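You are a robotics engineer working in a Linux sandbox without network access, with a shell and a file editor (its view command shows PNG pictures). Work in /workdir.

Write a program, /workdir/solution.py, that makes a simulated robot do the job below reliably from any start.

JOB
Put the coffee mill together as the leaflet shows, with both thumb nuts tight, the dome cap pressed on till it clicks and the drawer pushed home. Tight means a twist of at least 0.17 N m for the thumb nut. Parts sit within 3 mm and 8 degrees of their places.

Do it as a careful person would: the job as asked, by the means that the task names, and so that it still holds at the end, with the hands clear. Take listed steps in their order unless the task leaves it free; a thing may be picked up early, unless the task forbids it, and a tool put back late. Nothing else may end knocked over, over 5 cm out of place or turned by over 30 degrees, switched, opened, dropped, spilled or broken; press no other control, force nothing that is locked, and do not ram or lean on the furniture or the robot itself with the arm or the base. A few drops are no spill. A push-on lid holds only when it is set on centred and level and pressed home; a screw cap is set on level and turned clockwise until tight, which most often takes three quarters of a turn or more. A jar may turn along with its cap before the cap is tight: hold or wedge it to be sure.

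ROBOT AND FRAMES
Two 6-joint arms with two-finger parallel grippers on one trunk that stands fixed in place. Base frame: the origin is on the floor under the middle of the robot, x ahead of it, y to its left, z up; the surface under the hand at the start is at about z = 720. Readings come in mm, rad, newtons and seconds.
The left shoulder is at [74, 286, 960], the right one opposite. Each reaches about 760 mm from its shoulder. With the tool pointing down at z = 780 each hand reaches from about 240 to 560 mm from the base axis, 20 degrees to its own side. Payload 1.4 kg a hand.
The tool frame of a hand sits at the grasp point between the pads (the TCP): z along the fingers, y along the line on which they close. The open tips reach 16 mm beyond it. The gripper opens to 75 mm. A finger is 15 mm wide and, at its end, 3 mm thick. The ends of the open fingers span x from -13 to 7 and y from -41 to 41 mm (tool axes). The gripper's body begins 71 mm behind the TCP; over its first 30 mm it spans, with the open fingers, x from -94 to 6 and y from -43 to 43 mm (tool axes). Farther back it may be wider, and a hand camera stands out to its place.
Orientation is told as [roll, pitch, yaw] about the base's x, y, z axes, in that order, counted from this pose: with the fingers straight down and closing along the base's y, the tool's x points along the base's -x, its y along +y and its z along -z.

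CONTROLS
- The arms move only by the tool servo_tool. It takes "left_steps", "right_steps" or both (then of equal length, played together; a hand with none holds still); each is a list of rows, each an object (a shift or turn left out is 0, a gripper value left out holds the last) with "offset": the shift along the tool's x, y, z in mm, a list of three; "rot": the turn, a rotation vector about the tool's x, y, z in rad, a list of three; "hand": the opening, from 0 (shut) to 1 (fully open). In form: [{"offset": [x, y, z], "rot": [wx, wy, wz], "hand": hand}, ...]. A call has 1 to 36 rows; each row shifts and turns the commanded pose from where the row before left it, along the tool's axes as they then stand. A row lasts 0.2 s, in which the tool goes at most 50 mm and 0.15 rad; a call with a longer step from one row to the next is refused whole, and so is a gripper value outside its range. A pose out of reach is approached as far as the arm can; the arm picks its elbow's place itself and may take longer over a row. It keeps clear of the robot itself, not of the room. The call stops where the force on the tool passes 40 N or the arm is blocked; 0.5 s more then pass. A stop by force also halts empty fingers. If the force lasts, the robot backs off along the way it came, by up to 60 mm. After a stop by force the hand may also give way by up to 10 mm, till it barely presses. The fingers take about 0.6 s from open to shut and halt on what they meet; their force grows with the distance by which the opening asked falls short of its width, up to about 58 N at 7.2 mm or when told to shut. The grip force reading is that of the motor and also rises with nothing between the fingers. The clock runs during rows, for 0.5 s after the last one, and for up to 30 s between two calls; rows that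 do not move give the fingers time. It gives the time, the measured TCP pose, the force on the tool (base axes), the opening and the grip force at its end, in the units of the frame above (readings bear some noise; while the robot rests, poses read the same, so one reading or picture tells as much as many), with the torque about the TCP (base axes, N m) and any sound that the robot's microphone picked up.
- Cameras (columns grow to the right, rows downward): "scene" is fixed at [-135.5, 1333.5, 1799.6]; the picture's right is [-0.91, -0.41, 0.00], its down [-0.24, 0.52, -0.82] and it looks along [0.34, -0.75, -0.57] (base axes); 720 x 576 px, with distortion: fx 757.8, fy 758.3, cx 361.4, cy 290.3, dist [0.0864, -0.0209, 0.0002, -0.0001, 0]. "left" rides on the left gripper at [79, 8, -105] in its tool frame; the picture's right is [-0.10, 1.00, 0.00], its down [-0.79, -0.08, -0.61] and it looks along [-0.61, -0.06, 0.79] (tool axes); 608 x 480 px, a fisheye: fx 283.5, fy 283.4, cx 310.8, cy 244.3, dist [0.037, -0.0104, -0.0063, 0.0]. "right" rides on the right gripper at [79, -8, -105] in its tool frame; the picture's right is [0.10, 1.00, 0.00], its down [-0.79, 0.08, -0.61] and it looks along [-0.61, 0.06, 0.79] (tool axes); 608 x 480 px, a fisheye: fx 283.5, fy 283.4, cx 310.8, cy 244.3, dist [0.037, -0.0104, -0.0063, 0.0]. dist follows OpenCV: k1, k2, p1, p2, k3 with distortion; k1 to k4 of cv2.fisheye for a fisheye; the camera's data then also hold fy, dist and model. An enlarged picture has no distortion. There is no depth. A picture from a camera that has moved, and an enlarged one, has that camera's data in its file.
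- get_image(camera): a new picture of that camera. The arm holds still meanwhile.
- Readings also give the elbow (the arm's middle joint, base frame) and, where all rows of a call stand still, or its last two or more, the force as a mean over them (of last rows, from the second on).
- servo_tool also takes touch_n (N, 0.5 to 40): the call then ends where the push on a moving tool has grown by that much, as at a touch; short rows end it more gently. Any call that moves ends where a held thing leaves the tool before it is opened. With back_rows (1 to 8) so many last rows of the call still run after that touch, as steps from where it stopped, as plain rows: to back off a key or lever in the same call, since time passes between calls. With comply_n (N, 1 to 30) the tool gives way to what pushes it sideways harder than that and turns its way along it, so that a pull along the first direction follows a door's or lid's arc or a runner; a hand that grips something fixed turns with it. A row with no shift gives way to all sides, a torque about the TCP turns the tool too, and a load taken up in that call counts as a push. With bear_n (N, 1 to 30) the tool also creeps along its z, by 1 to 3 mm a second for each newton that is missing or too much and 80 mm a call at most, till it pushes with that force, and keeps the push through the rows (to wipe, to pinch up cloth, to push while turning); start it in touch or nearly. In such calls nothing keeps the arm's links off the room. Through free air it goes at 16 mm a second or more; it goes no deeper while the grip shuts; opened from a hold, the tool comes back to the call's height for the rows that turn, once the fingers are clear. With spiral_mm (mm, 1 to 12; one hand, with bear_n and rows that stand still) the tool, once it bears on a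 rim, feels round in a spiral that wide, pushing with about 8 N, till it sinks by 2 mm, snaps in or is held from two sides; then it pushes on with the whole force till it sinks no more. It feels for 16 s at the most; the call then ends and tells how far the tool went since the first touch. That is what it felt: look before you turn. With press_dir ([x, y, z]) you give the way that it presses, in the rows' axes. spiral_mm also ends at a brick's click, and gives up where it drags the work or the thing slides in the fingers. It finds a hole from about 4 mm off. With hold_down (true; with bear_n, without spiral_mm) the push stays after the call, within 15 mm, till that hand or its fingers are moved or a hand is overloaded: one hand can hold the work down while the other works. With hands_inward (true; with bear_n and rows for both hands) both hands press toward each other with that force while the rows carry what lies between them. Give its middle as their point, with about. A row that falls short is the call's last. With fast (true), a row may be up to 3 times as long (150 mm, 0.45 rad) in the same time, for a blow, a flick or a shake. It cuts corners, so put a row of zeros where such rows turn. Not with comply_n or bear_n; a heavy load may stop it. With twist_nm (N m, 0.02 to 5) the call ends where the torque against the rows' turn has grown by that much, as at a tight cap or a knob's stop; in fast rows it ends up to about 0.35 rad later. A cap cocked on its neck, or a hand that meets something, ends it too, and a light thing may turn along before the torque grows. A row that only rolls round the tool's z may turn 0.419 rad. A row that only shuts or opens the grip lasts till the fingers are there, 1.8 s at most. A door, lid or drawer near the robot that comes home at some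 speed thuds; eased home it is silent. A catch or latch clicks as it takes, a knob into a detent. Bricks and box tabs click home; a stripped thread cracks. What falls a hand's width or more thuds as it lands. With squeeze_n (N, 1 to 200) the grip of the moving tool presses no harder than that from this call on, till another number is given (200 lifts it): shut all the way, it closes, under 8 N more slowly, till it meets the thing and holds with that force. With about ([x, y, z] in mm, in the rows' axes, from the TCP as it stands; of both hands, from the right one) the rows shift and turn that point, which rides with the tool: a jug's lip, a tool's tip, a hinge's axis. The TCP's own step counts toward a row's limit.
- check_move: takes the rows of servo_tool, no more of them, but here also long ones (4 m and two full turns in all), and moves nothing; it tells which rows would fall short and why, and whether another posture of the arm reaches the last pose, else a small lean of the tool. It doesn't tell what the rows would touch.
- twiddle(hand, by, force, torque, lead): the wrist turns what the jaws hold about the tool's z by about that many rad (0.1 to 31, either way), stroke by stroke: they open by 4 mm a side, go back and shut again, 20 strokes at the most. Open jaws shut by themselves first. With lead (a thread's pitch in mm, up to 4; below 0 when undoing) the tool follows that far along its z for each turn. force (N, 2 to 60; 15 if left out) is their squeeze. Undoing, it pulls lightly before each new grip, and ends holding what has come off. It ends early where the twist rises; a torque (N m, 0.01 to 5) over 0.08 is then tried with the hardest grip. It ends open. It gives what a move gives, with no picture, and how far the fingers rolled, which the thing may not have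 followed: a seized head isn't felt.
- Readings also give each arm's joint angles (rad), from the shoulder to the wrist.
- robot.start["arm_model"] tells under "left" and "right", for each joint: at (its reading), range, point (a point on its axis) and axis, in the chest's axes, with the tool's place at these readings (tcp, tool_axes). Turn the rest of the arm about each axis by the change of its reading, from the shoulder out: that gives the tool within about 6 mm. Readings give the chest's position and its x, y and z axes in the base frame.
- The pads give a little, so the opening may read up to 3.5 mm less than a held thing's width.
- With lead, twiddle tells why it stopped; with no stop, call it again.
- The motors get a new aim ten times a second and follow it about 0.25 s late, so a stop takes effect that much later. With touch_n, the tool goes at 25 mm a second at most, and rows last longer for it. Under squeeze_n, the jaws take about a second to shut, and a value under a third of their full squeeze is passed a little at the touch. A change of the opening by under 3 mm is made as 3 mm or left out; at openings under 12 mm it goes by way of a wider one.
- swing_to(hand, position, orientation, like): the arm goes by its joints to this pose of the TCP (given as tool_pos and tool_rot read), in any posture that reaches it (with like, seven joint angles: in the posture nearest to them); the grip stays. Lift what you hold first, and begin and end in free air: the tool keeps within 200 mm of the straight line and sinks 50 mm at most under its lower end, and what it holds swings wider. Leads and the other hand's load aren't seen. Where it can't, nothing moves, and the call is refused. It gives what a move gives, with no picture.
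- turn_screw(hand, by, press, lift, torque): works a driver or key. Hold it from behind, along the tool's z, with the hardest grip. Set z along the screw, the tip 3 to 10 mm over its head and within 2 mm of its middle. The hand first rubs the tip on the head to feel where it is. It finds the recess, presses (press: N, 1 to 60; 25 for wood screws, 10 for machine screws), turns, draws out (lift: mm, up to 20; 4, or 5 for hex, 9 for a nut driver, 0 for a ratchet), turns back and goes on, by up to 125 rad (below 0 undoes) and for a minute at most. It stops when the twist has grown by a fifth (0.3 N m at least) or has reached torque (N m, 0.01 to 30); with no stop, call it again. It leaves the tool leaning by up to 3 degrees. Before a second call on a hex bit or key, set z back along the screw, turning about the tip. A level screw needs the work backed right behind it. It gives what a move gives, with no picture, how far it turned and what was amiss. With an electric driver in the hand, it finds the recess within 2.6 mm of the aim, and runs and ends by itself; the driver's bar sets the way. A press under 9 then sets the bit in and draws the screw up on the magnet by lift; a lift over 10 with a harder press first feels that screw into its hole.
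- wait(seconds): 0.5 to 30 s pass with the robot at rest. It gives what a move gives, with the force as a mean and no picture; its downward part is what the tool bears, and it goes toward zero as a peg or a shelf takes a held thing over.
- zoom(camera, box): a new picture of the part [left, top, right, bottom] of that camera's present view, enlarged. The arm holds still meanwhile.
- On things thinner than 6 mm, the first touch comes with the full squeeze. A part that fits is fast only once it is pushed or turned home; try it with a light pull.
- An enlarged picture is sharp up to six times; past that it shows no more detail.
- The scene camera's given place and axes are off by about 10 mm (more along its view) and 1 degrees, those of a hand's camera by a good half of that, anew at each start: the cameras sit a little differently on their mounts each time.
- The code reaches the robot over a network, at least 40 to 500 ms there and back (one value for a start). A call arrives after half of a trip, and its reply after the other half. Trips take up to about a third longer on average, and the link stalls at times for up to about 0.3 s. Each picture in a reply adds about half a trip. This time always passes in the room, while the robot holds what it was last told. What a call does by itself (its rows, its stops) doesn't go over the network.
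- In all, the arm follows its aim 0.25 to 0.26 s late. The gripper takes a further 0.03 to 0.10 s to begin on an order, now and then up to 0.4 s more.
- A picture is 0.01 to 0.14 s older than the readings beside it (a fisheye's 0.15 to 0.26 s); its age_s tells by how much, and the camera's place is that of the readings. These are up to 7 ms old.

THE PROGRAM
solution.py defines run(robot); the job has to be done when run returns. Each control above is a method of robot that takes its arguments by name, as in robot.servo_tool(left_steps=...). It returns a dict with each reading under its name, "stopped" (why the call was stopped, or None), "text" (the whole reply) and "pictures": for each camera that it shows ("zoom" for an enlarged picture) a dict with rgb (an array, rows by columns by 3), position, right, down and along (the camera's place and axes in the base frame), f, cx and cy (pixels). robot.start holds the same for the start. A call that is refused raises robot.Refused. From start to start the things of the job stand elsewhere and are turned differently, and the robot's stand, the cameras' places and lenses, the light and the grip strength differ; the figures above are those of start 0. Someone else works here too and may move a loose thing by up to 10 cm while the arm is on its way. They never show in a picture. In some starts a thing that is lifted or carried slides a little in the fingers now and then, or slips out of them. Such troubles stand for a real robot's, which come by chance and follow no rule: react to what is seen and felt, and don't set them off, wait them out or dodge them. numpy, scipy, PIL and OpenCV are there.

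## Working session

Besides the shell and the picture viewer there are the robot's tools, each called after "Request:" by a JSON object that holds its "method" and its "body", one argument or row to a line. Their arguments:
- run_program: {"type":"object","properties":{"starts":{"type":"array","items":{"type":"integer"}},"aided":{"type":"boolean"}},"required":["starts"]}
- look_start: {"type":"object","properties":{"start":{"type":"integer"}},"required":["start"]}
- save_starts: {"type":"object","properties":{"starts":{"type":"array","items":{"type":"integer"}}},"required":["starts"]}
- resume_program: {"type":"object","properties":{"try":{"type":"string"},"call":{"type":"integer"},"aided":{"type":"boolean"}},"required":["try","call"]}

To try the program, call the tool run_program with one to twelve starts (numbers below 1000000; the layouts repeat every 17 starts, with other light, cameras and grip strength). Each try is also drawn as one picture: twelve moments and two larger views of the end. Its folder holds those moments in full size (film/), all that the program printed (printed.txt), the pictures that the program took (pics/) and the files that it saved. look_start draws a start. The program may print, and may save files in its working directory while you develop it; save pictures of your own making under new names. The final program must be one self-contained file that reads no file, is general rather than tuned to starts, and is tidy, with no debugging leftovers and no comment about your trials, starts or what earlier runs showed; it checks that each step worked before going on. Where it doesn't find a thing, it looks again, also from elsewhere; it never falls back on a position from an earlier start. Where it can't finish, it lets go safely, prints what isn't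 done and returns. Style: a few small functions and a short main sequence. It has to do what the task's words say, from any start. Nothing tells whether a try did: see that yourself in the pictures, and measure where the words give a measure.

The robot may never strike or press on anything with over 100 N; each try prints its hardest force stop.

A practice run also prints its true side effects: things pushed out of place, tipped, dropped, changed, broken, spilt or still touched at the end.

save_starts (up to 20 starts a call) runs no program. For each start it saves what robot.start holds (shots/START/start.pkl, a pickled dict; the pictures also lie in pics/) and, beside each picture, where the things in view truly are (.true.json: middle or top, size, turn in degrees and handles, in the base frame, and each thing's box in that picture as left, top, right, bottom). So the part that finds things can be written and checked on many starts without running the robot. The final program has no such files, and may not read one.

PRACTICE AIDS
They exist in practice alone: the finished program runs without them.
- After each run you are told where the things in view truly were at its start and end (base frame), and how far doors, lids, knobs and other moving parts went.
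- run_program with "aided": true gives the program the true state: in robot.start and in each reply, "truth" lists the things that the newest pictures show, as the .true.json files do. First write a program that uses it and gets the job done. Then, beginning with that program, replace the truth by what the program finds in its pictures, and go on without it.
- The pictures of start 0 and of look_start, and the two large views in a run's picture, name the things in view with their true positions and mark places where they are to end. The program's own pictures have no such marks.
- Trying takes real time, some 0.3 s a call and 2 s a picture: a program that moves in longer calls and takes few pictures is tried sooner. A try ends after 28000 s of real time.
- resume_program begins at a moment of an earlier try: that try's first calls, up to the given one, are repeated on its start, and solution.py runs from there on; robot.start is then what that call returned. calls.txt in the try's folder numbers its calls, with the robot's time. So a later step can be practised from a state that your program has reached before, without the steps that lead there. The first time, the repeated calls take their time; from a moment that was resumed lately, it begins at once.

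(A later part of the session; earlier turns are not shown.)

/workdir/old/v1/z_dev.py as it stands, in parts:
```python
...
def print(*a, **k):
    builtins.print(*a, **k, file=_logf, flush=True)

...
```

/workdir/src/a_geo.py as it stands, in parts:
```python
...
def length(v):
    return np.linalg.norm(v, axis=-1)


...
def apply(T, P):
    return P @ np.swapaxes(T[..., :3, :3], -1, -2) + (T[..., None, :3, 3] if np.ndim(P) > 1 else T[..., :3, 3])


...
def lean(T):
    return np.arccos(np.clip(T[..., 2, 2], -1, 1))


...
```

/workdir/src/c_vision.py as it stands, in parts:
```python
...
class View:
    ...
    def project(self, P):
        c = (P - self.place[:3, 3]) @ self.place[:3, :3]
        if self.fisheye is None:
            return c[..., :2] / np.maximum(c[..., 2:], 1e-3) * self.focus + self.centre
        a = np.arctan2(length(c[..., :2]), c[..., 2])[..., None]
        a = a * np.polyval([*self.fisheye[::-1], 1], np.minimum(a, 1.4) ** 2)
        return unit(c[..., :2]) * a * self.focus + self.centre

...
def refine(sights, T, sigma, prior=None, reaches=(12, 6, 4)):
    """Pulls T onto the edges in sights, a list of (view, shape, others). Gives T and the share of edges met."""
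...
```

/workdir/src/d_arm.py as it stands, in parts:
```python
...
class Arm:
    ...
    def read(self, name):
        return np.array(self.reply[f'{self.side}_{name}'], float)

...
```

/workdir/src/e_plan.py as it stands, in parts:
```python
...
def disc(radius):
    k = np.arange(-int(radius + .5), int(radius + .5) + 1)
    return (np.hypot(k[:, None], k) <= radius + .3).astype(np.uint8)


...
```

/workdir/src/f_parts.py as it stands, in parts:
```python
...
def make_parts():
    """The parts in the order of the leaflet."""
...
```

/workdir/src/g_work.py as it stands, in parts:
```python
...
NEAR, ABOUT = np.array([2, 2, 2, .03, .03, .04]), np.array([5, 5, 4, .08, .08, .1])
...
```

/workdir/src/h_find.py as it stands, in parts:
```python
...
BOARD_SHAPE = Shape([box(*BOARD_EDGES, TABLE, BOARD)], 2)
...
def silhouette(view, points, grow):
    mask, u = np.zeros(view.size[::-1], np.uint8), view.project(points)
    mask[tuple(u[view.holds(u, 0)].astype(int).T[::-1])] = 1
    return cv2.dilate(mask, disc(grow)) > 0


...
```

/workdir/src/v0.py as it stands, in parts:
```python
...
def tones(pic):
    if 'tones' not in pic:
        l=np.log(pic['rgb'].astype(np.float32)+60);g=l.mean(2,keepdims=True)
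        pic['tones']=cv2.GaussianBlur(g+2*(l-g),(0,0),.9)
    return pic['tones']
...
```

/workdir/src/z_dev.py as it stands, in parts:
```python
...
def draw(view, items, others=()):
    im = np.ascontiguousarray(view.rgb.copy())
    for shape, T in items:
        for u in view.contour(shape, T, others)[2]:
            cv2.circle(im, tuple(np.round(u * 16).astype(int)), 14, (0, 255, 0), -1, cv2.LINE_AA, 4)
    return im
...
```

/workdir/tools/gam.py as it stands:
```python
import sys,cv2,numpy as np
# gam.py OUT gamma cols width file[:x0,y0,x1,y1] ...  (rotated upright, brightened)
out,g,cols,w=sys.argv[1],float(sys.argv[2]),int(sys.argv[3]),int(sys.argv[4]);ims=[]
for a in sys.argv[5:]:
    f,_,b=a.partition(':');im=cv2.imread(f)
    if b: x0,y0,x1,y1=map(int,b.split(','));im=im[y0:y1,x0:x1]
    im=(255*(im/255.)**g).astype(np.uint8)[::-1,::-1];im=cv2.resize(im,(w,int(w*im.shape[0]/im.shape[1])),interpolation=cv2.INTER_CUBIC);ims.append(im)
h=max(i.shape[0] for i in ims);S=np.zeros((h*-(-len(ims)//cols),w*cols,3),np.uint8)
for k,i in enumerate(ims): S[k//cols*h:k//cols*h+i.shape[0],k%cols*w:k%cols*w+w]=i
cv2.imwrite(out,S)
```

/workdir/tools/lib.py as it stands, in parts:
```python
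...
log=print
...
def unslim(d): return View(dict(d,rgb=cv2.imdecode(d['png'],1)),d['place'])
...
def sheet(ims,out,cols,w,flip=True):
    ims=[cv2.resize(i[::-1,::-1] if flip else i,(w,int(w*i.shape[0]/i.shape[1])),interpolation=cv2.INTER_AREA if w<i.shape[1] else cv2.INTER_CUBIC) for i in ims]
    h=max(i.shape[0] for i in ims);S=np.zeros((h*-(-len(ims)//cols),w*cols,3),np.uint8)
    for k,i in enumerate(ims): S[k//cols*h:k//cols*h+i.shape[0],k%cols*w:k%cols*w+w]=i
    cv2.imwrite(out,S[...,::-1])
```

```bash
cd /workdir; for s in 0 2 3; do echo == $s; tail -n +6 runs/027_start$s/log.txt | tr '\n' '~' | sed 's/~ d\([0-9]*\) spot/ d\1/g; s/cpu [0-9.]*//g; s/     / |/g' | tr '~' '\n' | cut -c1-250 | head -40; done
```

```text
== 0
 d1 scan right [-239.1 -238.3  127.1] t 58.5 
 |drawer 184 0.40 1122 |bush 13 0.70 109 |burr 18 0.49 399 |spindle 19 0.81 360 |hopper 30 0.23 1307 |nut 14 0.68 103 |collar 14 0.71 217 |crank 48 0.75 467 |cap 14 0.68 85 d2 [-222.2 -213.7] r 60 -> spindle ERR 3 lean 90 true 88 
 |spindle 19 0.41 341 |drawer 184 0.43 773 |bush 13 0.97 86 |burr 18 0.51 328 |nut 14 0.74 139 |collar 14 0.65 198 |crank 48 0.86 390 |cap 14 0.40 117 d3 [-217.6 -235. ] r 38 -> crank ERR 2 lean 0 true 0 
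 |bush 39 0.52 118 |burr 36 0.25 557 |nut 42 0.49 146 |collar 42 0.85 268 |cap 42 0.70 93 d4 [-109. -369.] r 21 -> collar ERR 6 lean 30 true 30 
 |collar 14 0.35 205 |bush 13 0.96 118 |nut 14 0.40 192 |cap 14 0.89 121 d5 [-189.6   -6.2] r 14 -> bush ERR 4 lean 1 true 0 
 d6 scan right [ -68.4 -183.4  126.6] t 71.5 
 |bush 13 0.66 125 |collar 14 0.33 229 |nut 14 0.35 201 |cap 14 0.80 105 d7 [  33.3 -152.2] r 10 -> cap ERR 3 lean 2 true 0 
 |bush 13 0.51 70 |collar 14 0.31 154 |cap 14 0.49 94 |burr 18 0.16 493 |nut 14 0.90 139 d8 [ -16.2 -239. ] r 17 -> nut ERR 3 lean 0 true 0 
 |bush 13 0.53 70 |nut 14 0.97 137 |collar 14 0.29 154 |cap 14 0.53 84 |burr 18 0.22 379 d9 [  9.2 -99.4] r 18 -> nut ERR 2 lean 1 true 0 
 |bush 13 0.74 118 |spindle 38 0.40 233 |nut 14 0.58 135 |collar 14 0.48 230 |crank 96 0.36 330 |cap 14 0.82 98 |drawer 184 0.23 764 |burr 36 0.88 559 d10 [ 105.  -296.2] r 38 -> burr ERR 4 lean 19 true 18 
 d11 scan left [-118.3  241.7  126.1] t 86.4 
 |bush 13 0.60 113 |burr 36 0.47 557 |spindle 38 0.32 349 |nut 14 0.69 139 |collar 14 0.51 147 |crank 96 0.30 469 |cap 14 0.58 92 |drawer 184 0.48 954 |hopper 30 0.88 1695 d12 [-114.9  165.8] r 90 -> hopper ERR 3 lean 0 true 0 
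 |bush 39 0.76 118 |nut 42 0.49 158 |collar 42 0.50 275 |cap 42 0.63 107 d13 [-104.7  337.2] r 12 -> bush ERR 349 lean 92 true 0 
 |bush 13 0.66 114 |burr 36 0.44 350 |spindle 38 0.38 359 |nut 42 0.50 108 |collar 42 0.60 219 |crank 96 0.50 378 |cap 14 0.61 78 |drawer 184 0.58 1308 d14 [-87. 377.] r 41 -> bush ERR 360 lean 90 true 0 
 |bush 39 0.74 117 |burr 36 0.59 313 |spindle 38 0.54 341 |hopper 30 0.34 1563 |nut 42 0.80 173 |collar 42 0.70 212 |crank 96 0.60 462 |cap 42 0.64 128 |drawer 184 0.80 1420 d15 [-134.  399.] r 78 -> drawer ERR 8 lean 8 true 8 
CHECKPOINT found 50 pics 29 t 86.4 
END wall 191.51 calls 50 pics 29 t 86.4 
== 2
 d1 scan right [-237.2 -246.4  125.5] t 56.6 
 |bush 39 0.63 105 |burr 36 0.23 372 |nut 42 0.95 166 |collar 42 0.46 225 |cap 42 0.54 121 d2 [-163. -208.] r 15 -> nut ERR 1 lean 31 true 33 
 |nut 14 0.40 143 |bush 13 0.56 118 |burr 36 0.49 395 |spindle 38 0.46 310 |collar 14 0.35 264 |crank 96 0.83 387 |cap 14 0.66 93 d3 [-104.6 -247.2] r 34 -> crank ERR 1 lean 0 true 0 
 |nut 42 0.43 137 |bush 39 0.50 92 |burr 36 0.21 501 |collar 42 0.83 285 |cap 42 0.49 127 d4 [-149.7 -356.3] r 19 -> collar ERR 4 lean 34 true 34 
 |nut 42 0.53 154 |collar 42 0.43 237 |bush 39 0.58 70 |cap 42 0.58 118 d5 [ -49. -344.] r 9 -> None  
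 |nut 14 0.42 192 |collar 14 0.32 265 |bush 13 0.96 117 |burr 36 0.39 355 |cap 14 0.77 106 d6 [-101.  -61.] r 17 -> bush ERR 4 lean 0 true 0 
 |bush 13 0.66 118 |nut 14 0.48 175 |collar 14 0.34 236 |burr 18 0.32 248 |cap 14 0.91 98 d7 [  13. -249.] r 19 -> cap ERR 3 lean 1 true 0 
 |bush 13 0.64 118 |nut 14 0.60 137 |collar 14 0.52 252 |crank 96 0.51 562 |cap 14 0.71 96 |drawer 184 0.25 769 |burr 36 0.94 554 |spindle 38 0.48 267 d8 [ -45. -384.] r 41 -> burr ERR 4 lean 21 true 21 
 d9 scan right [ -67.9 -184.4  125.2] t 75.0 
 |bush 13 0.72 118 |burr 18 0.43 406 |nut 14 0.64 159 |collar 14 0.60 242 |crank 96 0.45 398 |cap 14 0.64 84 |spindle 19 0.87 372 d10 [  15.2 -195. ] r 37 -> spindle ERR 3 lean 0 true 0 
 |bush 13 0.48 70 |burr 18 0.18 484 |nut 14 0.89 138 |collar 14 0.27 262 |cap 14 0.55 126 d11 [  12.2 -136.2] r 18 -> nut ERR 3 lean 0 true 0 
 d12 scan left [-122.2  234.9  126.1] t 85.1 
 |bush 13 0.59 117 |burr 18 0.47 316 |spindle 19 0.51 348 |nut 14 0.66 139 |collar 14 0.48 255 |crank 48 0.25 498 |cap 14 0.55 94 |drawer 184 0.52 953 |hopper 30 0.85 1673 d13 [-72. 164.] r 92 -> hopper ERR 1 lean 0 true 0 
 |bush 39 0.58 108 |nut 42 0.59 144 |collar 42 0.52 202 |cap 42 0.42 84 d14 [-49. 337.] r 8 -> None  
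 |bush 13 0.62 108 |burr 36 0.39 388 |spindle 38 0.33 335 |nut 14 0.51 148 |collar 14 0.46 216 |crank 96 0.35 470 |cap 14 0.38 95 d15 [  9.9 323.3] r 36 -> None  
 |bush 13 0.56 97 |burr 36 0.45 359 |spindle 38 0.37 341 |hopper 30 0.31 1473 |nut 14 0.58 154 |collar 14 0.39 147 |crank 96 0.47 522 |cap 14 0.68 110 |drawer 184 0.86 1450 d16 [  9. 386.] r 74 -> drawer ERR 4 lean 13 true 13 
CHECKPOINT found 51 pics 30 t 85.1 
END wall 186.08 calls 51 pics 30 t 85.1 
== 3
 d1 scan right [-239.3 -237.9  126.2] t 61.0 
 |bush 13 0.46 116 |nut 42 0.71 161 |collar 42 0.68 196 |cap 14 0.53 109 d2 [-167.6 -258.2] r 14 -> nut ERR 82 lean 29 true 0 
 |nut 14 0.97 139 |bush 13 0.48 67 |burr 36 0.42 399 |spindle 38 0.31 366 |collar 14 0.39 248 |crank 96 0.49 516 |cap 14 0.61 93 d3 [-186. -187.] r 31 -> nut ERR 1 lean 0 true 0 
 |nut 42 0.72 108 |bush 39 0.87 109 |burr 36 0.30 497 |collar 42 0.53 210 |cap 42 0.68 122 d4 [-162. -189.] r 15 -> bush ERR 129 lean 121 true 0 
 |bush 13 0.72 118 |nut 14 0.52 104 |collar 14 0.42 157 |cap 14 0.88 103 d5 [-109. -180.] r 13 -> cap ERR 4 lean 3 true 0 
 |bush 13 0.60 67 |nut 14 0.95 137 |cap 14 0.52 83 |burr 18 0.19 315 |collar 14 0.40 266 d6 [ -82.7 -257. ] r 19 -> nut ERR 2 lean 0 true 0 
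 |bush 39 0.97 118 |nut 42 0.45 191 |cap 42 0.85 117 |collar 42 0.44 254 d7 [-141.  -73.] r 11 -> bush ERR 5 lean 0 true 0 
 |bush 13 0.75 84 |nut 14 0.67 128 |cap 14 0.79 78 |collar 14 0.59 118 d8 [ -49. -133.] r 13 -> cap ERR 82 lean 86 true 0 
 |bush 39 0.69 70 |nut 42 0.38 135 |cap 42 0.67 84 |collar 42 0.54 235 d9 [ -27. -341.] r 7 -> bush ERR 296 lean 106 true 0 
 |bush 13 0.47 118 |nut 42 0.58 150 |cap 42 0.55 101 |burr 36 0.30 503 |spindle 38 0.26 339 |collar 42 0.73 285 d10 [-125.1 -432.9] r 23 -> collar ERR 5 lean 1 true 0 
 |bush 13 0.74 118 |nut 42 0.67 146 |collar 42 0.62 251 |cap 42 0.71 78 |drawer 184 0.24 949 |burr 36 0.90 545 |spindle 38 0.60 174 |hopper 30 0.21 1580 |crank 96 0.56 517 d11 [  -1. -375.] r 49 -> burr ERR 5 lean 19 true 19 
 d12 scan right [ -84.3 -183.9  124. ] t 87.8 
 |bush 13 0.61 46 |nut 14 0.47 121 |collar 14 0.46 210 |cap 14 0.69 124 d13 [ -46. -139.] r 13 -> cap ERR 79 lean 86 true 0 
 |bush 13 0.64 47 |nut 14 0.53 97 |cap 14 0.59 129 d14 [ -48. -131.] r 5 -> None  
 |bush 13 0.73 70 |nut 14 0.58 108 |collar 14 0.54 230 |cap 14 0.60 84 d15 [  14. -110.] r 6 -> bush ERR 149 lean 91 true 0 
 |bush 13 0.77 128 |nut 14 0.38 198 |collar 14 0.24 317 |cap 14 0.86 117 d16 [-106.7 -184.4] r 11 -> cap ERR 9 lean 179 true 0 
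 |bush 13 0.64 67 |burr 18 0.38 310 |nut 14 0.57 139 |collar 14 0.59 233 |cap 14 0.68 120 d17 [ -37.3 -136.8] r 18 -> cap ERR 80 lean 88 true 0 
 |bush 39 0.70 70 |burr 36 0.42 336 |nut 42 0.58 108 |collar 42 0.71 228 |cap 42 0.78 84 |drawer 184 0.56 772 |spindle 38 0.50 295 |hopper 30 0.16 1124 |crank 96 0.59 496 d18 [-163. -224.] r 51 -> collar ERR 222 lean 93 true 0 
 |bush 39 0.94 108 |nut 42 0.68 167 |collar 42 0.67 234 |cap 42 0.80 80 d19 [-158. -185.] r 13 -> bush ERR 126 lean 87 true 0 
 |bush 39 0.97 127 |nut 42 0.59 156 |collar 42 0.58 143 |cap 42 0.90 117 d20 [-146.   -75.3] r 12 -> bush ERR 4 lean 0 true 0 
 |bush 39 0.47 108 |burr 36 0.40 361 |nut 42 0.55 94 |collar 42 0.47 147 |cap 42 0.59 92 |spindle 38 0.46 302 d21 [-163. -255.] r 22 -> None  
 d22 scan left [-118.5  239.9  128.2] t 112.9 
 |bush 13 0.61 70 |burr 18 0.45 556 |nut 14 0.70 139 |collar 14 0.57 239 |cap 14 0.50 92 |drawer 184 0.46 978 |spindle 19 0.35 329 |hopper 30 0.86 1686 |crank 48 0.14 466 d23 [-73. 166.] r 91 -> hopper ERR 3 lean 0 true 0 
 |bush 39 0.78 117 |nut 42 0.63 108 |collar 42 0.66 143 |cap 42 0.52 84 d24 [-98.  342.2] r 10 -> bush ERR 423 lean 105 true 0 
 |bush 13 0.81 70 |burr 36 0.66 258 |hopper 30 0.37 1591 |nut 14 0.61 108 |collar 14 0.46 218 |cap 14 0.62 84 |drawer 184 0.72 832 |spindle 38 0.63 301 |crank 96 0.67 434 d25 [-109.6  400.7] r 82 -> drawer ERR 13 lean 173 true 8 
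 d26 scan right [-208.9  -22.2  125.8] t 131.2 
 |bush 39 0.95 127 |nut 42 0.65 163 |collar 42 0.47 197 |cap 42 0.87 117 d27 [-140.  -73.] r 9 -> bush ERR 4 lean 1 true 0 
 |bush 39 0.93 83 |nut 42 0.61 145 |collar 42 0.66 233 |cap 42 0.69 117 d28 [-162. -181.] r 13 -> bush ERR 117 lean 111 true 0 
 |bush 13 0.71 79 |burr 18 0.44 310 |nut 14 0.63 107 |collar 14 0.55 212 |cap 14 0.74 127 |spindle 19 0.91 347 |crank 48 0.49 561 d29 [ -32. -135.] r 24 -> spindle ERR 2 lean 0 true 0 
 |bush 13 0.84 118 |nut 14 0.52 192 |collar 14 0.42 235 |cap 14 0.88 107 d30 [-105.3 -181.8] r 14 -> cap ERR 5 lean 2 true 0 
 d31 scan right [ -80.1 -315.8  123.7] t 144.1 
 |bush 13 0.54 101 |burr 18 0.22 554 |nut 14 0.27 146 |collar 14 0.16 245 |cap 14 0.48 108 d32 [ -18. -457.] r 19 -> None  
 |bush 39 0.61 101 |burr 36 0.48 397 |spindle 38 0.39 303 |nut 42 0.59 93 |collar 42 0.70 134 |cap 42 0.63 127 d33 [-163.8 -252.6] r 23 -> collar ERR 204 lean 86 true 0 
 |bush 13 0.75 53 |burr 36 0.38 385 |nut 42 0.49 154 |collar 42 0.41 224 |cap 42 0.59 121 d34 [-165. -261.] r 16 -> bush ERR 174 lean 95 true 0 
 |bush 39 0.57 104 |burr 36 0.25 368 |nut 42 0.42 139 |collar 42 0.78 286 |cap 42 0.48 108 d35 [-126.3 -436.4] r 20 -> collar ERR 6 lean 21 true 0 
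 |bush 13 0.54 71 |nut 14 0.55 108 |collar 14 0.42 199 |cap 14 0.67 81 d36 [ -38. -157.] r 8 -> cap ERR 80 lean 89 true 0 
 |bush 13 0.77 127 |nut 14 0.43 191 |collar 14 0.34 232 |cap 14 0.84 106 d37 [-106. -188.] r 13 -> cap ERR 5 lean 4 true 0 
 |bush 39 0.78 67 |burr 36 0.47 365 |spindle 38 0.42 343 |nut 42 0.55 103 |collar 42 0.59 147 |cap 42 0.77 84 |crank 96 0.58 562 d38 [-155. -202.] r 30 -> cap ERR 52 lean 95 true 0 
 |bush 39 0.78 67 |burr 36 0.45 392 |nut 42 0.65 103 |collar 42 0.74 125 |cap 42 0.45 127 d39 [-159. -215.] r 18 -> collar ERR 206 lean 86 true 0 
 |bush 39 0.82 72 |nut 42 0.71 176 |collar 42 0.71 134 |cap 42 0.73 84 d40 [-158. -199.] r 6 -> bush ERR 135 lean 87 true 0 
```

```bash
cd /workdir; python tools/gam.py v/a.png 0.8 3 660 runs/027_start3/d001_scan.jpg runs/027_start3/d012_scan.jpg runs/027_start3/d022_scan.jpg runs/027_start10/d001_scan.jpg $(ls runs/027_start10/d*scan.jpg | sed -n '2p;5p'); for s in 10; do echo == $s; tail -n +6 runs/027_start$s/log.txt | tr '\n' '~' | sed 's/~ d\([0-9]*\) spot/ d\1/g; s/cpu [0-9.]*//g; s/     / |/g' | tr '~' '\n' | grep -E "spindle|scan" | sed 's/.*\(|spindle [0-9]* [0-9.]*\).* d\([0-9]\)/\1 d\2/' | cut -c1-150 | head -24; done
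```

```text
== 10
 d1 scan right [-238.8 -232.2  126. ] t 54.8 
|spindle 19 0.44 d5 [ -28. -126.] r 61 -> nut ERR 94 lean 4 true 0 
|spindle 19 0.41 d6 [ -47.5 -128.3] r 42 -> bush ERR 208 lean 82 true 0 
|spindle 38 0.42 d9 [  -5.8 -330. ] r 41 -> burr ERR 3 lean 0 true 0 
 d10 scan right [ -68.7 -176.9  126.7] t 76.0 
|spindle 19 0.38 d12 [ -39. -125.] r 43 -> crank ERR 1 lean 3 true 0 
|spindle 38 0.42 d17 [ 111. -290.] r 24 -> bush ERR 414 lean 90 true 0 
 d20 scan left [-119.4  246.6  124.8] t 98.3 
|spindle 19 0.27 d21 [-53. 166.] r 91 -> hopper ERR 3 lean 0 true 0 
|spindle 38 0.46 d22 [ -9. 332.] r 56 -> bush ERR 435 lean 88 true 0 
|spindle 38 0.48 d23 [ -4. 391.] r 72 -> drawer ERR 3 lean 9 true 9 
|spindle 38 0.43 d24 [128. 280.] r 66 -> collar ERR 642 lean 90 true 0 
 d25 scan right [-210.4  -22.1  124.7] t 122.7 
 d27 scan right [ -77.1 -308.3  125.2] t 127.5 
 d35 scan left [-130.9  395.5  124.7] t 145.0 
 d36 scan right [-240.9 -224.9  126.3] t 151.1 
 d42 scan right [ -55.7 -117.3  127.5] t 162.7 
|spindle 38 0.35 d46 [ 107. -323.] r 25 -> collar ERR 328 lean 92 true 0 
 d47 scan left [-97.8 268.7 125.6] t 177.6 
|spindle 38 0.55 d48 [127. 246.] r 96 -> None  
 d49 scan right [-170.1   12.2  128.3] t 190.7 
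 d52 scan right [ -57.9 -329.7  128.5] t 198.2 
 d60 scan left [-179.   434.4  125.7] t 217.6 
 d61 scan right [-188.5 -275.4  126.8] t 222.9 
```

View /workdir/v/a.png

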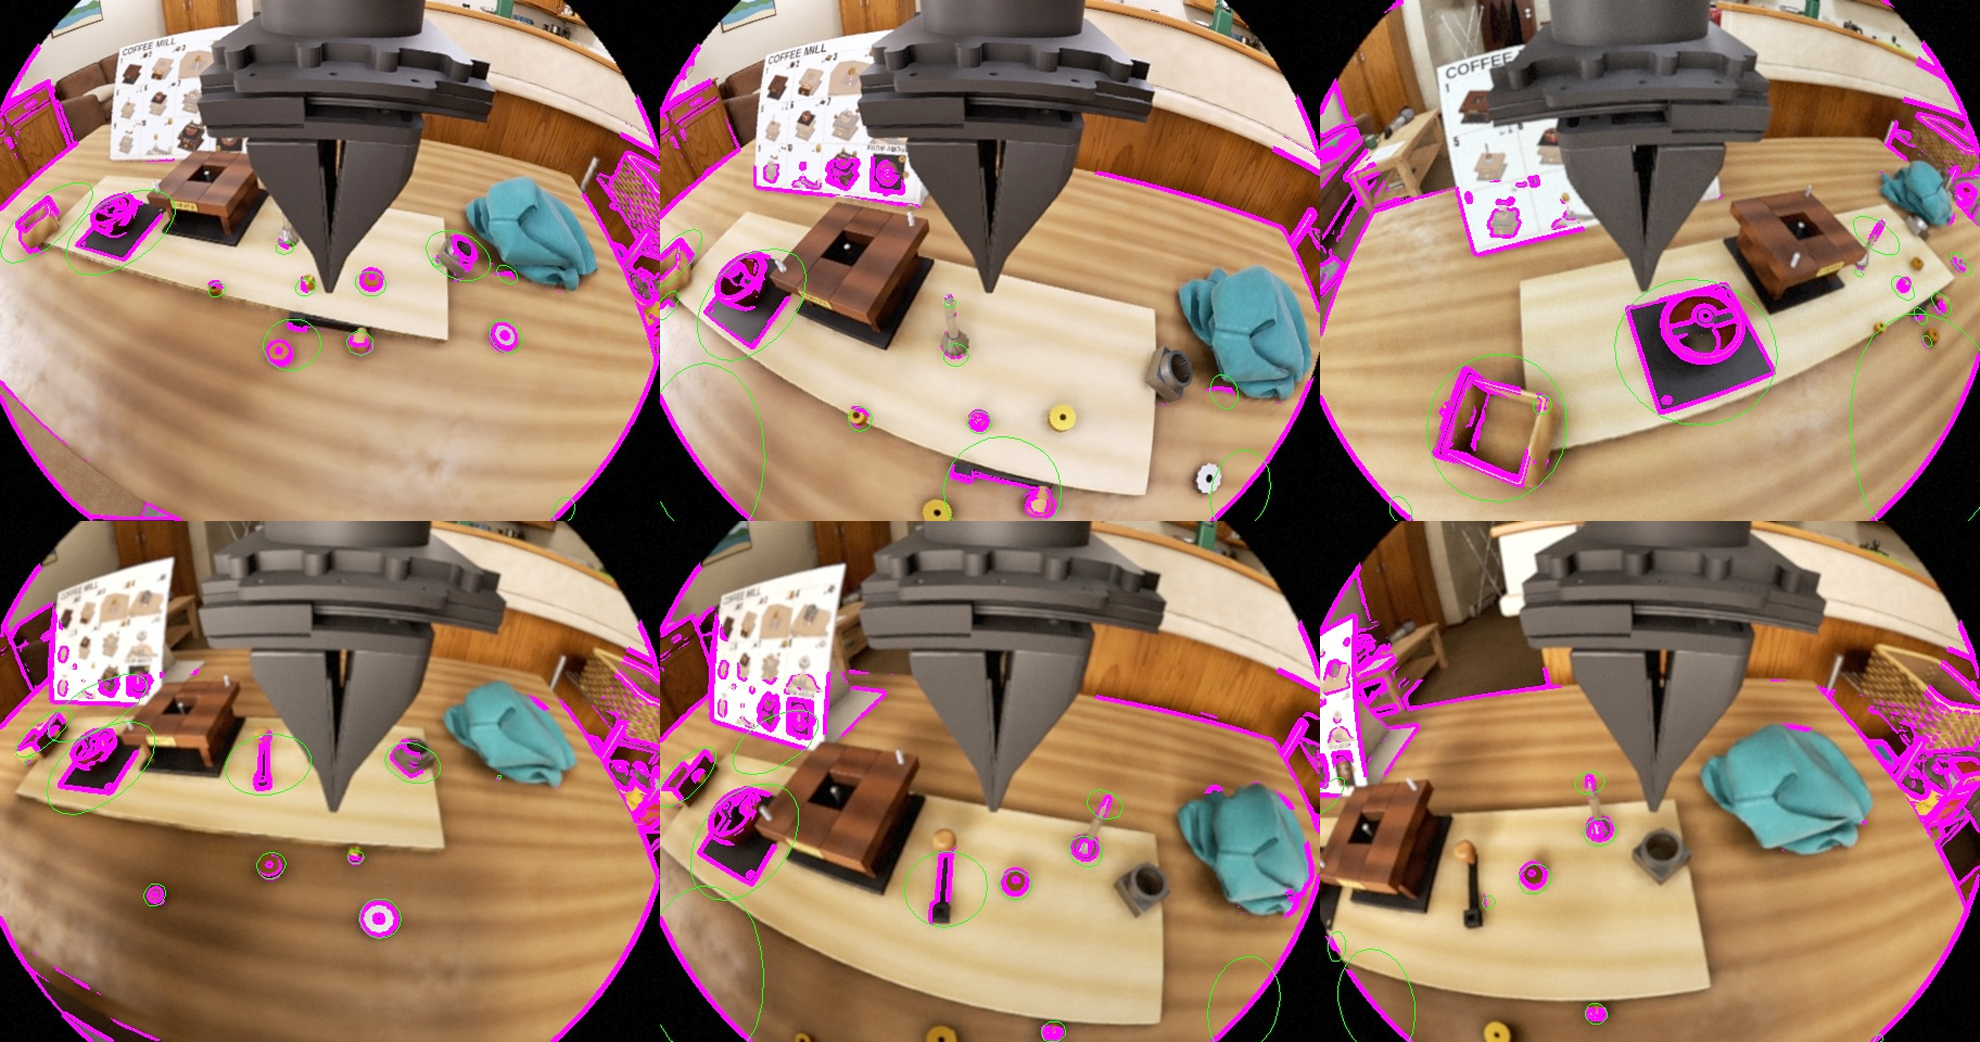

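```bash
cd /workdir; cat > tools/spots.py <<'E'
exec(open('/workdir/tools/lib.py').read())
PARTS={p.name:p for p in make_parts()}
def truth_of(run):
    tr=pickle.load(open(run+'/truth.pkl','rb'));case=np.array([*tr['coffee mill case'][0]['centre'][:2],805.]);out=[]
    for n,l in tr.items():
        for c,t in {tuple(t['centre']):t for t in l}.items(): out.append((n.split()[-1],np.array(c)-case,t['tilt']))
    return out
def judge(truth,name,T):
    c=apply(T,PARTS[name].middle);e,t=min(((length(p-c),t) for n,p,t in truth if n==name));return e<12 and abs(lean(T)*57.3-t)<14
E
cat > /tmp/a.py <<'E'
exec(open('/workdir/tools/spots.py').read())
rows=[]
for run in sorted(glob.glob('runs/027_*')):
    truth=truth_of(run);log_=open(run+'/log.txt').read()
    for f in sorted(glob.glob(run+'/s*_spot.pkl')):
        d=pickle.load(open(f,'rb'))
        if not d['found']: continue
        v=unslim(d['view']);p=PARTS[d['found']];T=d['T']
        _,score=refine([(v,p.shape,[])],T,NEAR,reaches=(4,))
        pts=apply(T,p.points);px=v.focus/length(apply(T,p.middle)-v.place[:3,3])
        sil=lambda g: silhouette(v,pts,g*px)
        ring=sil(7)&~sil(2.2)&~silhouette(v,BOARD_SHAPE.points,4*px);inside=cv2.erode(sil(1.5).astype(np.uint8),disc(2.5*px))>0
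        slope=length(np.dstack([cv2.Sobel(v.tones,cv2.CV_32F,k,1-k)/4 for k in (0,1)]))
        col=np.median(v.tones[inside],0) if inside.any() else np.zeros(3);bg=np.median(v.tones[ring],0) if ring.any() else np.zeros(3)
        rows.append((d['found'],judge(truth,d['found'],T),score,(slope[ring]>.12).mean(),(slope[ring]>.2).mean(),col[0]-col[2],col[0]-col[1],bg[0]-bg[2],col.mean()-bg.mean(),lean(T)*57.3,f[9:]))
for r in sorted(rows,key=lambda r:(r[0],r[1],r[2])):
    if r[1] and r[0] in('hopper',): continue
    if r[1] or r[2]>.73: print(r[0],'T' if r[1] else 'f',*[f'{x:.2f}' for x in r[2:9]],int(r[9]),r[10][5:-9],end=' | ')
E
OMP_NUM_THREADS=1 python /tmp/a.py 2>&1 | fold -w 4000
```

```text
burr T 0.87 0.03 0.00 0.67 0.25 0.83 -0.51 0 11/s007 | burr T 0.87 0.03 0.00 0.61 0.24 0.92 -0.39 0 10/s009 | burr T 0.88 0.11 0.05 0.73 0.26 1.10 -0.27 0 4/s011 | burr T 0.88 0.09 0.04 0.49 0.26 1.06 -0.22 18 0/s010 | burr T 0.89 0.08 0.02 0.62 0.17 0.98 -0.30 0 8/s012 | burr T 0.90 0.16 0.08 0.36 0.25 0.93 -0.10 19 3/s011 | burr T 0.91 0.13 0.06 0.55 0.21 1.04 -0.35 0 15/s009 | burr T 0.94 0.19 0.13 0.44 0.21 0.94 -0.36 21 2/s008 | bush f 0.73 0.43 0.16 0.35 0.17 0.73 0.34 93 10/s066 | bush f 0.73 0.29 0.17 0.25 0.14 0.98 -0.72 82 10/s006 | bush f 0.74 0.18 0.13 0.69 0.31 0.99 0.20 89 11/s013 | bush f 0.75 0.43 0.21 0.73 0.29 1.15 0.30 89 10/s067 | bush f 0.76 0.21 0.17 1.98 0.45 0.96 0.05 87 10/s022 | bush f 0.76 0.47 0.25 0.27 0.13 0.71 0.44 94 10/s044 | bush f 0.77 0.18 0.11 2.04 0.54 0.82 0.05 91 0/s013 | bush f 0.77 0.21 0.14 0.71 0.31 1.02 0.20 89 11/s015 | bush f 0.77 0.29 0.13 0.37 0.20 0.75 -0.32 86 3/s040 | bush f 0.80 0.32 0.14 1.20 0.35 1.01 0.09 104 3/s024 | bush f 0.82 0.49 0.33 0.04 0.08 0.42 0.16 110 3/s028 | bush f 0.83 0.20 0.10 0.72 0.28 1.25 0.26 89 10/s017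 | bush f 0.83 0.20 0.11 0.70 0.28 1.22 0.25 89 10/s019 | bush f 0.84 0.16 0.10 0.97 0.47 0.69 -0.77 87 11/s005 | bush f 0.85 0.16 0.10 0.95 0.47 0.70 -0.77 88 11/s010 | bush f 0.87 0.28 0.15 0.27 0.20 0.84 -0.50 121 3/s004 | bush f 0.91 0.05 0.01 1.94 0.59 1.00 0.08 14 10/s072 | bush T 0.90 0.02 0.00 1.79 0.77 0.94 -0.71 0 11/s023 | bush T 0.94 0.00 0.00 2.00 0.81 0.80 -0.74 0 4/s006 | bush T 0.94 0.10 0.00 2.03 0.69 1.03 -0.17 90 8/s023 | bush T 0.95 0.02 0.00 2.04 0.58 0.53 -0.47 0 3/s027 | bush T 0.95 0.17 0.05 1.83 0.81 1.07 -0.15 90 8/s007 | bush T 0.95 0.58 0.20 1.80 0.35 0.96 0.28 87 8/s013 | bush T 0.96 0.06 0.00 1.39 0.71 0.99 -0.38 0 0/s005 | bush T 0.96 0.02 0.00 1.68 0.72 0.66 -0.79 0 2/s006 | bush T 0.96 0.02 0.00 1.94 0.74 0.47 -0.77 0 3/s047 | bush T 0.96 0.07 0.00 1.97 0.69 1.02 -0.32 0 11/s016 | bush T 0.97 0.01 0.00 1.94 0.71 0.56 -0.70 0 3/s007 | bush T 0.97 0.06 0.00 1.95 0.47 0.81 -0.05 0 3/s020 | bush T 0.97 0.03 0.00 1.77 0.90 0.94 -0.78 0 11/s009 | bush T 0.98 0.08 0.00 1.71 0.90 1.12 -0.48 0 15/s010 | cap f 0.74 0.52 0.41 0.58 0.19 1.12 0.31 88 10/s086 | cap f 0.77 0.01 0.00 1.98 0.74 1.01 -0.02 179 10/s058 | cap f 0.81 0.00 0.00 1.92 0.72 1.01 0.02 179 10/s030 | cap f 0.83 0.16 0.00 1.98 0.75 0.93 -0.02 178 10/s015 | cap f 0.85 0.04 0.00 2.02 0.60 0.47 -0.48 179 3/s050 | cap f 0.87 0.02 0.00 2.01 0.61 0.48 -0.49 179 3/s016 | cap f 0.89 0.01 0.00 1.60 0.65 1.02 -0.00 177 10/s038 | cap f 0.90 0.06 0.00 1.65 0.64 1.02 0.05 177 10/s008 | cap f 0.94 0.03 0.00 2.00 0.63 1.03 0.06 170 10/s026 | cap f 0.94 0.06 0.00 2.06 0.59 0.94 0.24 178 10/s050 | cap T 0.80 0.05 0.04 2.13 0.69 0.78 -0.43 2 0/s007 | cap T 0.82 0.01 0.00 1.84 0.74 1.13 -0.12 8 10/s002 | cap T 0.83 0.08 0.01 2.06 0.72 0.67 -0.52 4 3/s037 | cap T 0.84 0.01 0.00 1.81 0.73 1.11 -0.06 8 10/s039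 | cap T 0.85 0.27 0.13 2.21 0.68 0.55 -0.60 13 8/s011 | cap T 0.86 0.04 0.00 2.33 0.88 0.98 -0.48 3 11/s008 | cap T 0.87 0.06 0.00 2.14 0.78 1.12 -0.31 6 15/s002 | cap T 0.88 0.03 0.00 2.40 0.73 0.62 -0.62 2 4/s005 | cap T 0.89 0.05 0.04 2.13 0.66 0.41 -0.57 2 3/s005 | cap T 0.89 0.41 0.19 2.01 0.69 0.46 -0.52 1 3/s030 | cap T 0.89 0.04 0.01 2.20 0.67 0.48 -0.62 6 8/s003 | cap T 0.90 0.02 0.00 2.21 0.68 0.38 -0.61 3 3/s044 | cap T 0.90 0.04 0.01 2.11 0.69 0.65 -0.58 1 2/s007 | collar f 0.74 0.11 0.09 0.15 0.07 0.18 0.05 81 11/s020 | collar f 0.76 0.17 0.02 0.07 0.04 0.92 0.72 17 10/s004 | collar f 0.77 0.34 0.21 0.00 0.00 0.78 0.54 20 3/s035 | collar f 0.82 0.19 0.10 0.04 0.03 0.95 0.46 16 15/s006 | collar T 0.73 0.13 0.03 0.04 0.09 0.94 0.26 0 3/s010 | collar T 0.74 0.12 0.03 0.20 0.13 1.13 0.28 0 4/s007 | collar T 0.76 0.09 0.06 -0.06 -0.04 0.80 0.48 1 8/s005 | collar T 0.76 0.03 0.00 0.15 0.15 0.97 0.16 0 3/s048 | collar T 0.81 0.08 0.00 0.11 0.06 0.93 0.67 8 10/s062 | collar T 0.81 0.15 0.02 0.12 0.06 0.95 0.66 11 10/s037 | collar T 0.83 0.19 0.09 0.55 0.26 0.87 -0.04 34 2/s004
 | collar T 0.84 0.14 0.06 0.43 0.21 1.01 -0.06 30 0/s004 | collar T 0.91 0.08 0.04 0.60 0.28 1.23 -0.18 30 11/s006 | crank T 0.69 0.04 0.02 0.16 0.06 0.61 -0.87 0 2/s003 | crank T 0.75 0.08 0.04 0.12 0.06 0.89 -0.43 0 0/s003 | crank T 0.76 0.37 0.25 0.32 0.16 0.95 -0.81 2 10/s084 | crank T 0.80 0.07 0.01 0.18 0.11 1.13 -0.42 11 4/s003 | crank T 0.83 0.07 0.02 0.24 0.11 0.73 -0.42 77 3/s052 | crank T 0.87 0.03 0.00 0.29 0.10 0.95 -0.81 2 10/s012 | crank T 0.87 0.01 0.00 0.28 0.12 0.83 -0.85 0 11/s012 | crank T 0.88 0.00 0.00 0.17 0.10 0.64 -0.71 0 15/s013 | crank T 0.89 0.02 0.00 0.10 0.03 0.97 -0.51 0 8/s002 | drawer f 0.74 0.14 0.10 1.15 0.51 0.93 -0.07 171 8/s019 | drawer T 0.70 0.06 0.02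 1.45 0.61 1.20 -0.03 8 10/s023 | drawer T 0.74 0.02 0.00 1.22 0.61 1.06 -0.14 8 4/s014 | drawer T 0.75 0.04 0.00 1.24 0.56 0.97 -0.11 11 11/s019 | drawer T 0.80 0.43 0.27 1.16 0.53 0.96 -0.12 8 0/s015 | drawer T 0.81 0.00 0.00 1.43 0.62 1.18 -0.19 0 15/s017 | drawer T 0.86 0.01 0.00 1.35 0.56 1.08 -0.11 12 2/s016 | nut f 0.74 0.26 0.23 0.60 0.26 0.31 0.08 92 8/s021 | nut f 0.76 0.20 0.15 1.38 0.59 0.88 0.19 35 15/s005 | nut f 0.79 0.16 0.09 1.58 0.65 1.06 -0.01 3 10/s005 | nut T 0.76 0.46 0.23 1.99 0.48 0.97 0.34 7 10/s073 | nut T 0.87 0.23 0.03 1.55 0.17 0.90 0.67 2 10/s051 | nut T 0.87 0.07 0.01 1.90 0.55 0.69 -0.44 0 2/s011 | nut T 0.89 0.20 0.01 2.05 0.50 0.95 0.33 1 10/s034 | nut T 0.90 0.05 0.01 1.96 0.58 0.68 -0.41 0 0/s008 | nut T 0.92 0.16 0.07 1.99 0.39 0.99 0.17 9 15/s014 | nut T 0.92 0.09 0.03 2.09 0.58 0.57 -0.62 0 8/s004 | nut T 0.92 0.06 0.02 1.94 0.65 1.14 0.04 0 10/s063 | nut T 0.92 0.01 0.01 2.06 0.61 0.97 0.19 8 10/s016 | nut T 0.93 0.01 0.00 2.13 0.67 0.86 -0.57 0 11/s003 | nut T 0.93 0.09 0.02 2.15 0.58 0.63 -0.44 0 15/s015 | nut T 0.93 0.00 0.00 2.05 0.60 0.83 -0.45 0 10/s043 | nut T 0.93 0.10 0.02 1.94 0.64 0.92 -0.57 1 10/s083 | nut T 0.94 0.47 0.31 1.94 0.41 0.58 -0.29 0 8/s025 | nut T 0.94 0.12 0.01 2.04 0.41 1.07 0.05 0 4/s002 | nut T 0.95 0.07 0.03 2.13 0.65 0.82 -0.49 0 4/s010 | nut T 0.95 0.20 0.05 2.02 0.52 0.96 0.05 31 2/s002 | nut T 0.95 0.09 0.03 2.01 0.62 0.54 -0.57 0 3/s006 | nut T 0.95 0.02 0.00 1.81 0.64 1.15 -0.09 0 10/s041 | nut T 0.95 0.27 0.18 2.04 0.60 0.71 -0.50 0 8/s026 | nut T 0.95 0.03 0.00 1.78 0.65 1.15 -0.11 0 10/s003 | nut T 0.96 0.00 0.00 1.80 0.61 0.83 -0.60 0 10/s011 | nut T 0.96 0.15 0.02 1.45 0.10 0.50 -0.08 1 3/s051 | nut T 0.97 0.07 0.01 1.55 0.63 0.94 -0.69 1 10/s029 | nut T 0.97 0.27 0.10 2.08 0.46 0.80 -0.20 0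 8/s029 | nut T 0.97 0.03 0.00 1.78 0.63 0.78 -0.49 0 0/s009 | nut T 0.97 0.01 0.00 2.00 0.57 0.99 -0.11 0 3/s003 | nut T 0.97 0.07 0.01 2.19 0.61 1.15 -0.07 0 15/s003 | nut T 0.97 0.08 0.02 1.75 0.64 0.94 -0.66 1 10/s055 | nut T 0.98 0.05 0.00 2.21 0.65 1.18 -0.05 0 11/s002 | nut T 0.98 0.11 0.05 2.12 0.67 0.68 -0.64 0 15/s007 | nut T 0.98 0.05 0.01 1.57 0.65 0.88 -0.78 1 10/s064 | nut T 0.99 0.09 0.03 1.51 0.63 0.87 -0.77 1 10/s040 | nut T 0.99 0.14 0.09 1.96 0.60 0.74 -0.64 0 8/s006 | spindle T 0.83 0.12 0.03 0.84 0.38 1.06 -0.36 0 11/s024 | spindle T 0.83 0.06 0.04 0.11 0.09 0.86 0.45 89 0/s002 | spindle T 0.86 0.00 0.00 0.50 0.15 0.56 -0.33 0 2/s010 | spindle T 0.86 0.02 0.00 0.66 0.24 0.95 -0.36 0 8/s030 | spindle T 0.88 0.01 0.00 0.79 0.35 0.59 -0.54 0 4/s004 | spindle T 0.89 0.00 0.00 0.67 0.22 0.79 -0.28 0 15/s012 | spindle T 0.89 0.05 0.00 0.52 0.21 0.59 -0.22 0 3/s029 | 
```

```bash
cd /workdir; cat > /tmp/a.py <<'E'
exec(open('/workdir/tools/spots.py').read())
ims=[]
for f in ['3/s010','4/s007','8/s005','10/s004','2/s004','11/s006','3/s005','15/s002','10/s008','4/s005','8/s007','0/s005']:
    d=pickle.load(open(f'runs/027_start{f}_spot.pkl','rb'));v=unslim(d['view']);p=PARTS[d['found']];T=d['T']
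    u=v.project(apply(T,p.middle)).astype(int);h=80;x,y=np.clip(u,h,608-h)
    ims+=[(255*(v.rgb[y-h:y+h,x-h:x+h]/255)**.8).astype(np.uint8),draw(v,[(p.shape,T)],gamma=.8)[y-h:y+h,x-h:x+h]]
sheet(ims,'v/a.png',6,300)
E
OMP_NUM_THREADS=1 python /tmp/a.py; cat tools/bundle.py | head -60
```

```text
exec(open('/workdir/tools/lib.py').read())
RY=spin(Y,-np.pi/2)
def case(a,t,p,d,s,rs,hs,b,z0,z1,x0,x1,wy,wi,zl,hp,rp,lw,l0,l1):
    front=apply(pose([-x0,0,-(zl+z1)/2])@RY,frame([((z1-zl)/2+.02,wi+.02,0),((z1-zl)/2,wi,0),((z1-zl)/2,wi,-.3)]))
    return [frame([(0,0,-t),(a,a,-t),(a,a,0),(p,p,0),(p,p,-d),(0,0,-d)]),box(-b,b,-b,b,-z0,-z1),box(-x0+.1,x1,-wy,wy,-z1,-t),front,box(-a-.3,-a,-lw,lw,-l1,-l0),
            lathe([(rp,-d),(rp,hp-1.5),(rp-1.5,hp),(0,hp)],sides=16),*[lathe([(rs,0),(rs,hs-1),(rs-1,hs),(0,hs)],pose([k*s,-k*s,0]),16) for k in(1,-1)]]
def drawer(w,l,h,t,z0,f,W,T,H,rk,k0,k1,zk,rn,re):
    return [frame([(0,0,z0),(l/2,w,z0),(l/2,w,h),(l/2-t,w-t,h),(l/2-t,w-t,f),(0,0,f)],(l/2,0,0)),box(-T,0,-W,W,0,H),
            lathe([(rn,0),(rn,k0-2),(rk,k0),(rk,k1-3),(re,k1),(0,k1)],pose([-T,0,zk])@RY,20)]
def hopper(a,t,r0,r1,h1,r2,r,h,ri,rh,rhi,hh,hb,s,rs,w,hs):
    return [box(-a,a,-a,a,0,t),lathe([(r0,t),(r2,11),(r1,h1),(r,h),(ri,h),(r1-3,h1),(r0-2,t)]),box(-w,w,-36,36,hb,hs),tube(rhi,rh,hb,hh),*[lathe([(rs+.1,t+.05),(rs,t+.05),(rs,0)],pose([k*s,-k*s,0]),20) for k in(1,-1)]]
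M=dict(mill=(case,dict(a=67.5,t=17.5,p=23,d=17,s=54,rs=3,hs=17.5,b=66.5,z0=73,z1=66.5,x0=52,x1=53,wy=54,wi=43.6,zl=24,hp=2,rp=3,lw=21,l0=2,l1=15.5),['a'],2.5),
 drawer=(drawer,dict(w=42,l=91,h=36.6,t=3.5,z0=0,f=4,W=48,T=7,H=43.5,rk=8.7,k0=9,k1=20,zk=24,rn=3.5,re=6),['W'],2),
 hopper=(hopper,dict(a=65,t=2.2,r0=24,r2=30,r1=35.5,h1=22.7,r=39.5,h=39.7,ri=36.8,rh=11,rhi=5.6,hh=52.8,hb=34,s=54,rs=3.8,w=5,hs=38),['a','h1'],2),
 bush=(lambda r,ri,h:[tube(ri,r,0,h)],dict(r=8,ri=3.6,h=10),[],1),
 nut=(lambda r,rm,ri,h,b,rb:[lathe([(ri,0),(rb,0),(rb,b),(rm,b),(r,b+1.5),(r,h-1.5),(rm,h),(ri,h),(ri,0)])],dict(r=12.4,rm=12,ri=3.3,h=14,b=3.7,rb=7),['h'],1),
 collar=(lambda r,ri,h,d:[lathe([(ri,0),(r,0),(r,h),(ri,h),(ri,0)],sides=48,lobes=12,depth=d/16)],dict(r=16,ri=5,h=9,d=.8),['r'],1),
 cap=(lambda r,h1,r2,h2,r3,h3,h:[lathe([(0,0),(r,0),(r,h1),(r2,h2),(r3,h3),(0,h)])],dict(r=8,h1=11,r2=6.7,h2=13.5,r3=5,h3=15.8,h=16.5),['r','h2'],1),
 burr=(lambda a,h1,r,ri,h:[frame([(11,11,0),(a,a,0),(a,a,h1),(a-.1,a-.1,h1)]),lathe([(r+.4,h1),(r,h1),(r,h),(ri,h),(ri,0)])],dict(a=22,h1=17.7,r=21.1,ri=16.5,h=28.1),['a'],1),
 spindle=(lambda r0,h0,r1,h1,r,h2,a,h3,rp,h:[lathe([(0,0),(r0,0),(r0,h0),(r1,h1),(r,h1),(r,h2),(0,h2)]),box(-a,a,-a,a,h2,h3),lathe([(rp,h3),(rp,h-2.5),(rp-.5,h-1),(1.5,h),(0,h)],sides=20)],dict(r0=14.3,h0=6.6,r1=6.5,h1=24,r=4.8,h2=62.2,a=3.3,h3=81.7,rp=2.9,h=90),['h'],1),
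 crank=(lambda a,ai,h,w,t,l,k,r,hk:[frame([(ai,ai,0),(a,a,0),(a,a,h),(ai,ai,h),(ai,ai,0)]),box(a,l,-w,w,0,t),lathe([(5.2,t),(5.8,11),(9.6,15),(r,18.4),(r-.3,26.7),(9.6,29.5),(5.4,hk-.3),(0,hk)],pose(k*X),20)],dict(a=8.9,ai=4,h=10.8,w=5.7,t=4,l=80,k=73,r=12,hk=31.8),['k'],1))
if os.path.exists('/workdir/tools/dims2.json'):
    for k,v in json.load(open('/workdir/tools/dims2.json')).items(): M[k][1].update({a:b for a,b in v.items() if a in M[k][1]})
def shape(k,**d): return Shape(M[k][0](**{**M[k][1],**d}),M[k][3])
def observations(k,pats):
    out=[]
    for f in sorted(sum([glob.glob(f'/workdir/runs/{p}') for p in pats],[])):
        o=pickle.load(open(f,'rb'))
        if o['tag'].split()[0]==k: out.append([f.split('runs/')[1][:-4],unslim(o['view']),o['T'],0,[(Shape([g.astype(float) for g in s],50),T) for s,T in o['others']]])
    return out
def bundle(k,obs,rounds,fixed=()):
    d=M[k][1];free=[a for a in d if a not in M[k][2] and a not in fixed];sig=np.array([5,5,5,.05,.05,.05])
    for rd in range(rounds):
        s=shape(k);alt=[]
        for a in free:
            for e in(.01,-.01):
                t=shape(k,**{a:d[a]+e})
                if len(t.points)==len(s.points): alt.append((t.points-s.points)/e);break
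            else: alt.append(0*s.points)
        A=np.eye(len(free))*.3;B=np.zeros(len(free))
        for o in obs: o[2],o[3]=refine([(o[1],s,o[4])],o[2],sig,reaches=(12,6,4) if rd<1 else(5,4))
        for _,v,T,sc,oth in obs:
            if sc<.8*np.median([q[3] for q in obs]):continue
            reach=max(4,9-2*rd);i,P,u,n=v.contour(s,T,oth);off,g=v.edges_across(u,n,reach);y,w=nearest_edge(off,g,np.zeros(len(i)),reach*.5);w=w*s.weights[i]
            J=(v.flow(P,T[:3,3])*n).sum(2).T;K=np.stack([((v.project(P+.01*a[i]@T[:3,:3].T)-u)*n).sum(1)/.01 for a in alt],1)
            G=np.linalg.solve(J.T*w@J+np.eye(6)*1e-3,J.T*w);K=K-J@(G@K);y=y-J@(G@y);A+=K.T*w@K;B+=K.T*w@y
        for a,v in zip(free,np.linalg.solve(A,B)): d[a]=float(d[a]+v)
    print(k,{a:round(v,2) for a,v in d.items()});print(' scores',' '.join(f'{o[3]:.2f}' for o in obs))
if __name__=='__main__':
    k=sys.argv[1];obs=observations(k,sys.argv[4:]);bundle(k,obs,int(sys.argv[2]))
    if int(sys.argv[2]): json.dump({a:m[1] for a,m in M.items()},open('/workdir/tools/dims2.json','w'))
    s=shape(k);n=int(sys.argv[3]);sheet([draw(o[1],[(s,o[2])],o[4],.55) for o in obs[::max(1,len(obs)//n)][:n]],'/workdir/v/a.png',3,608)
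```

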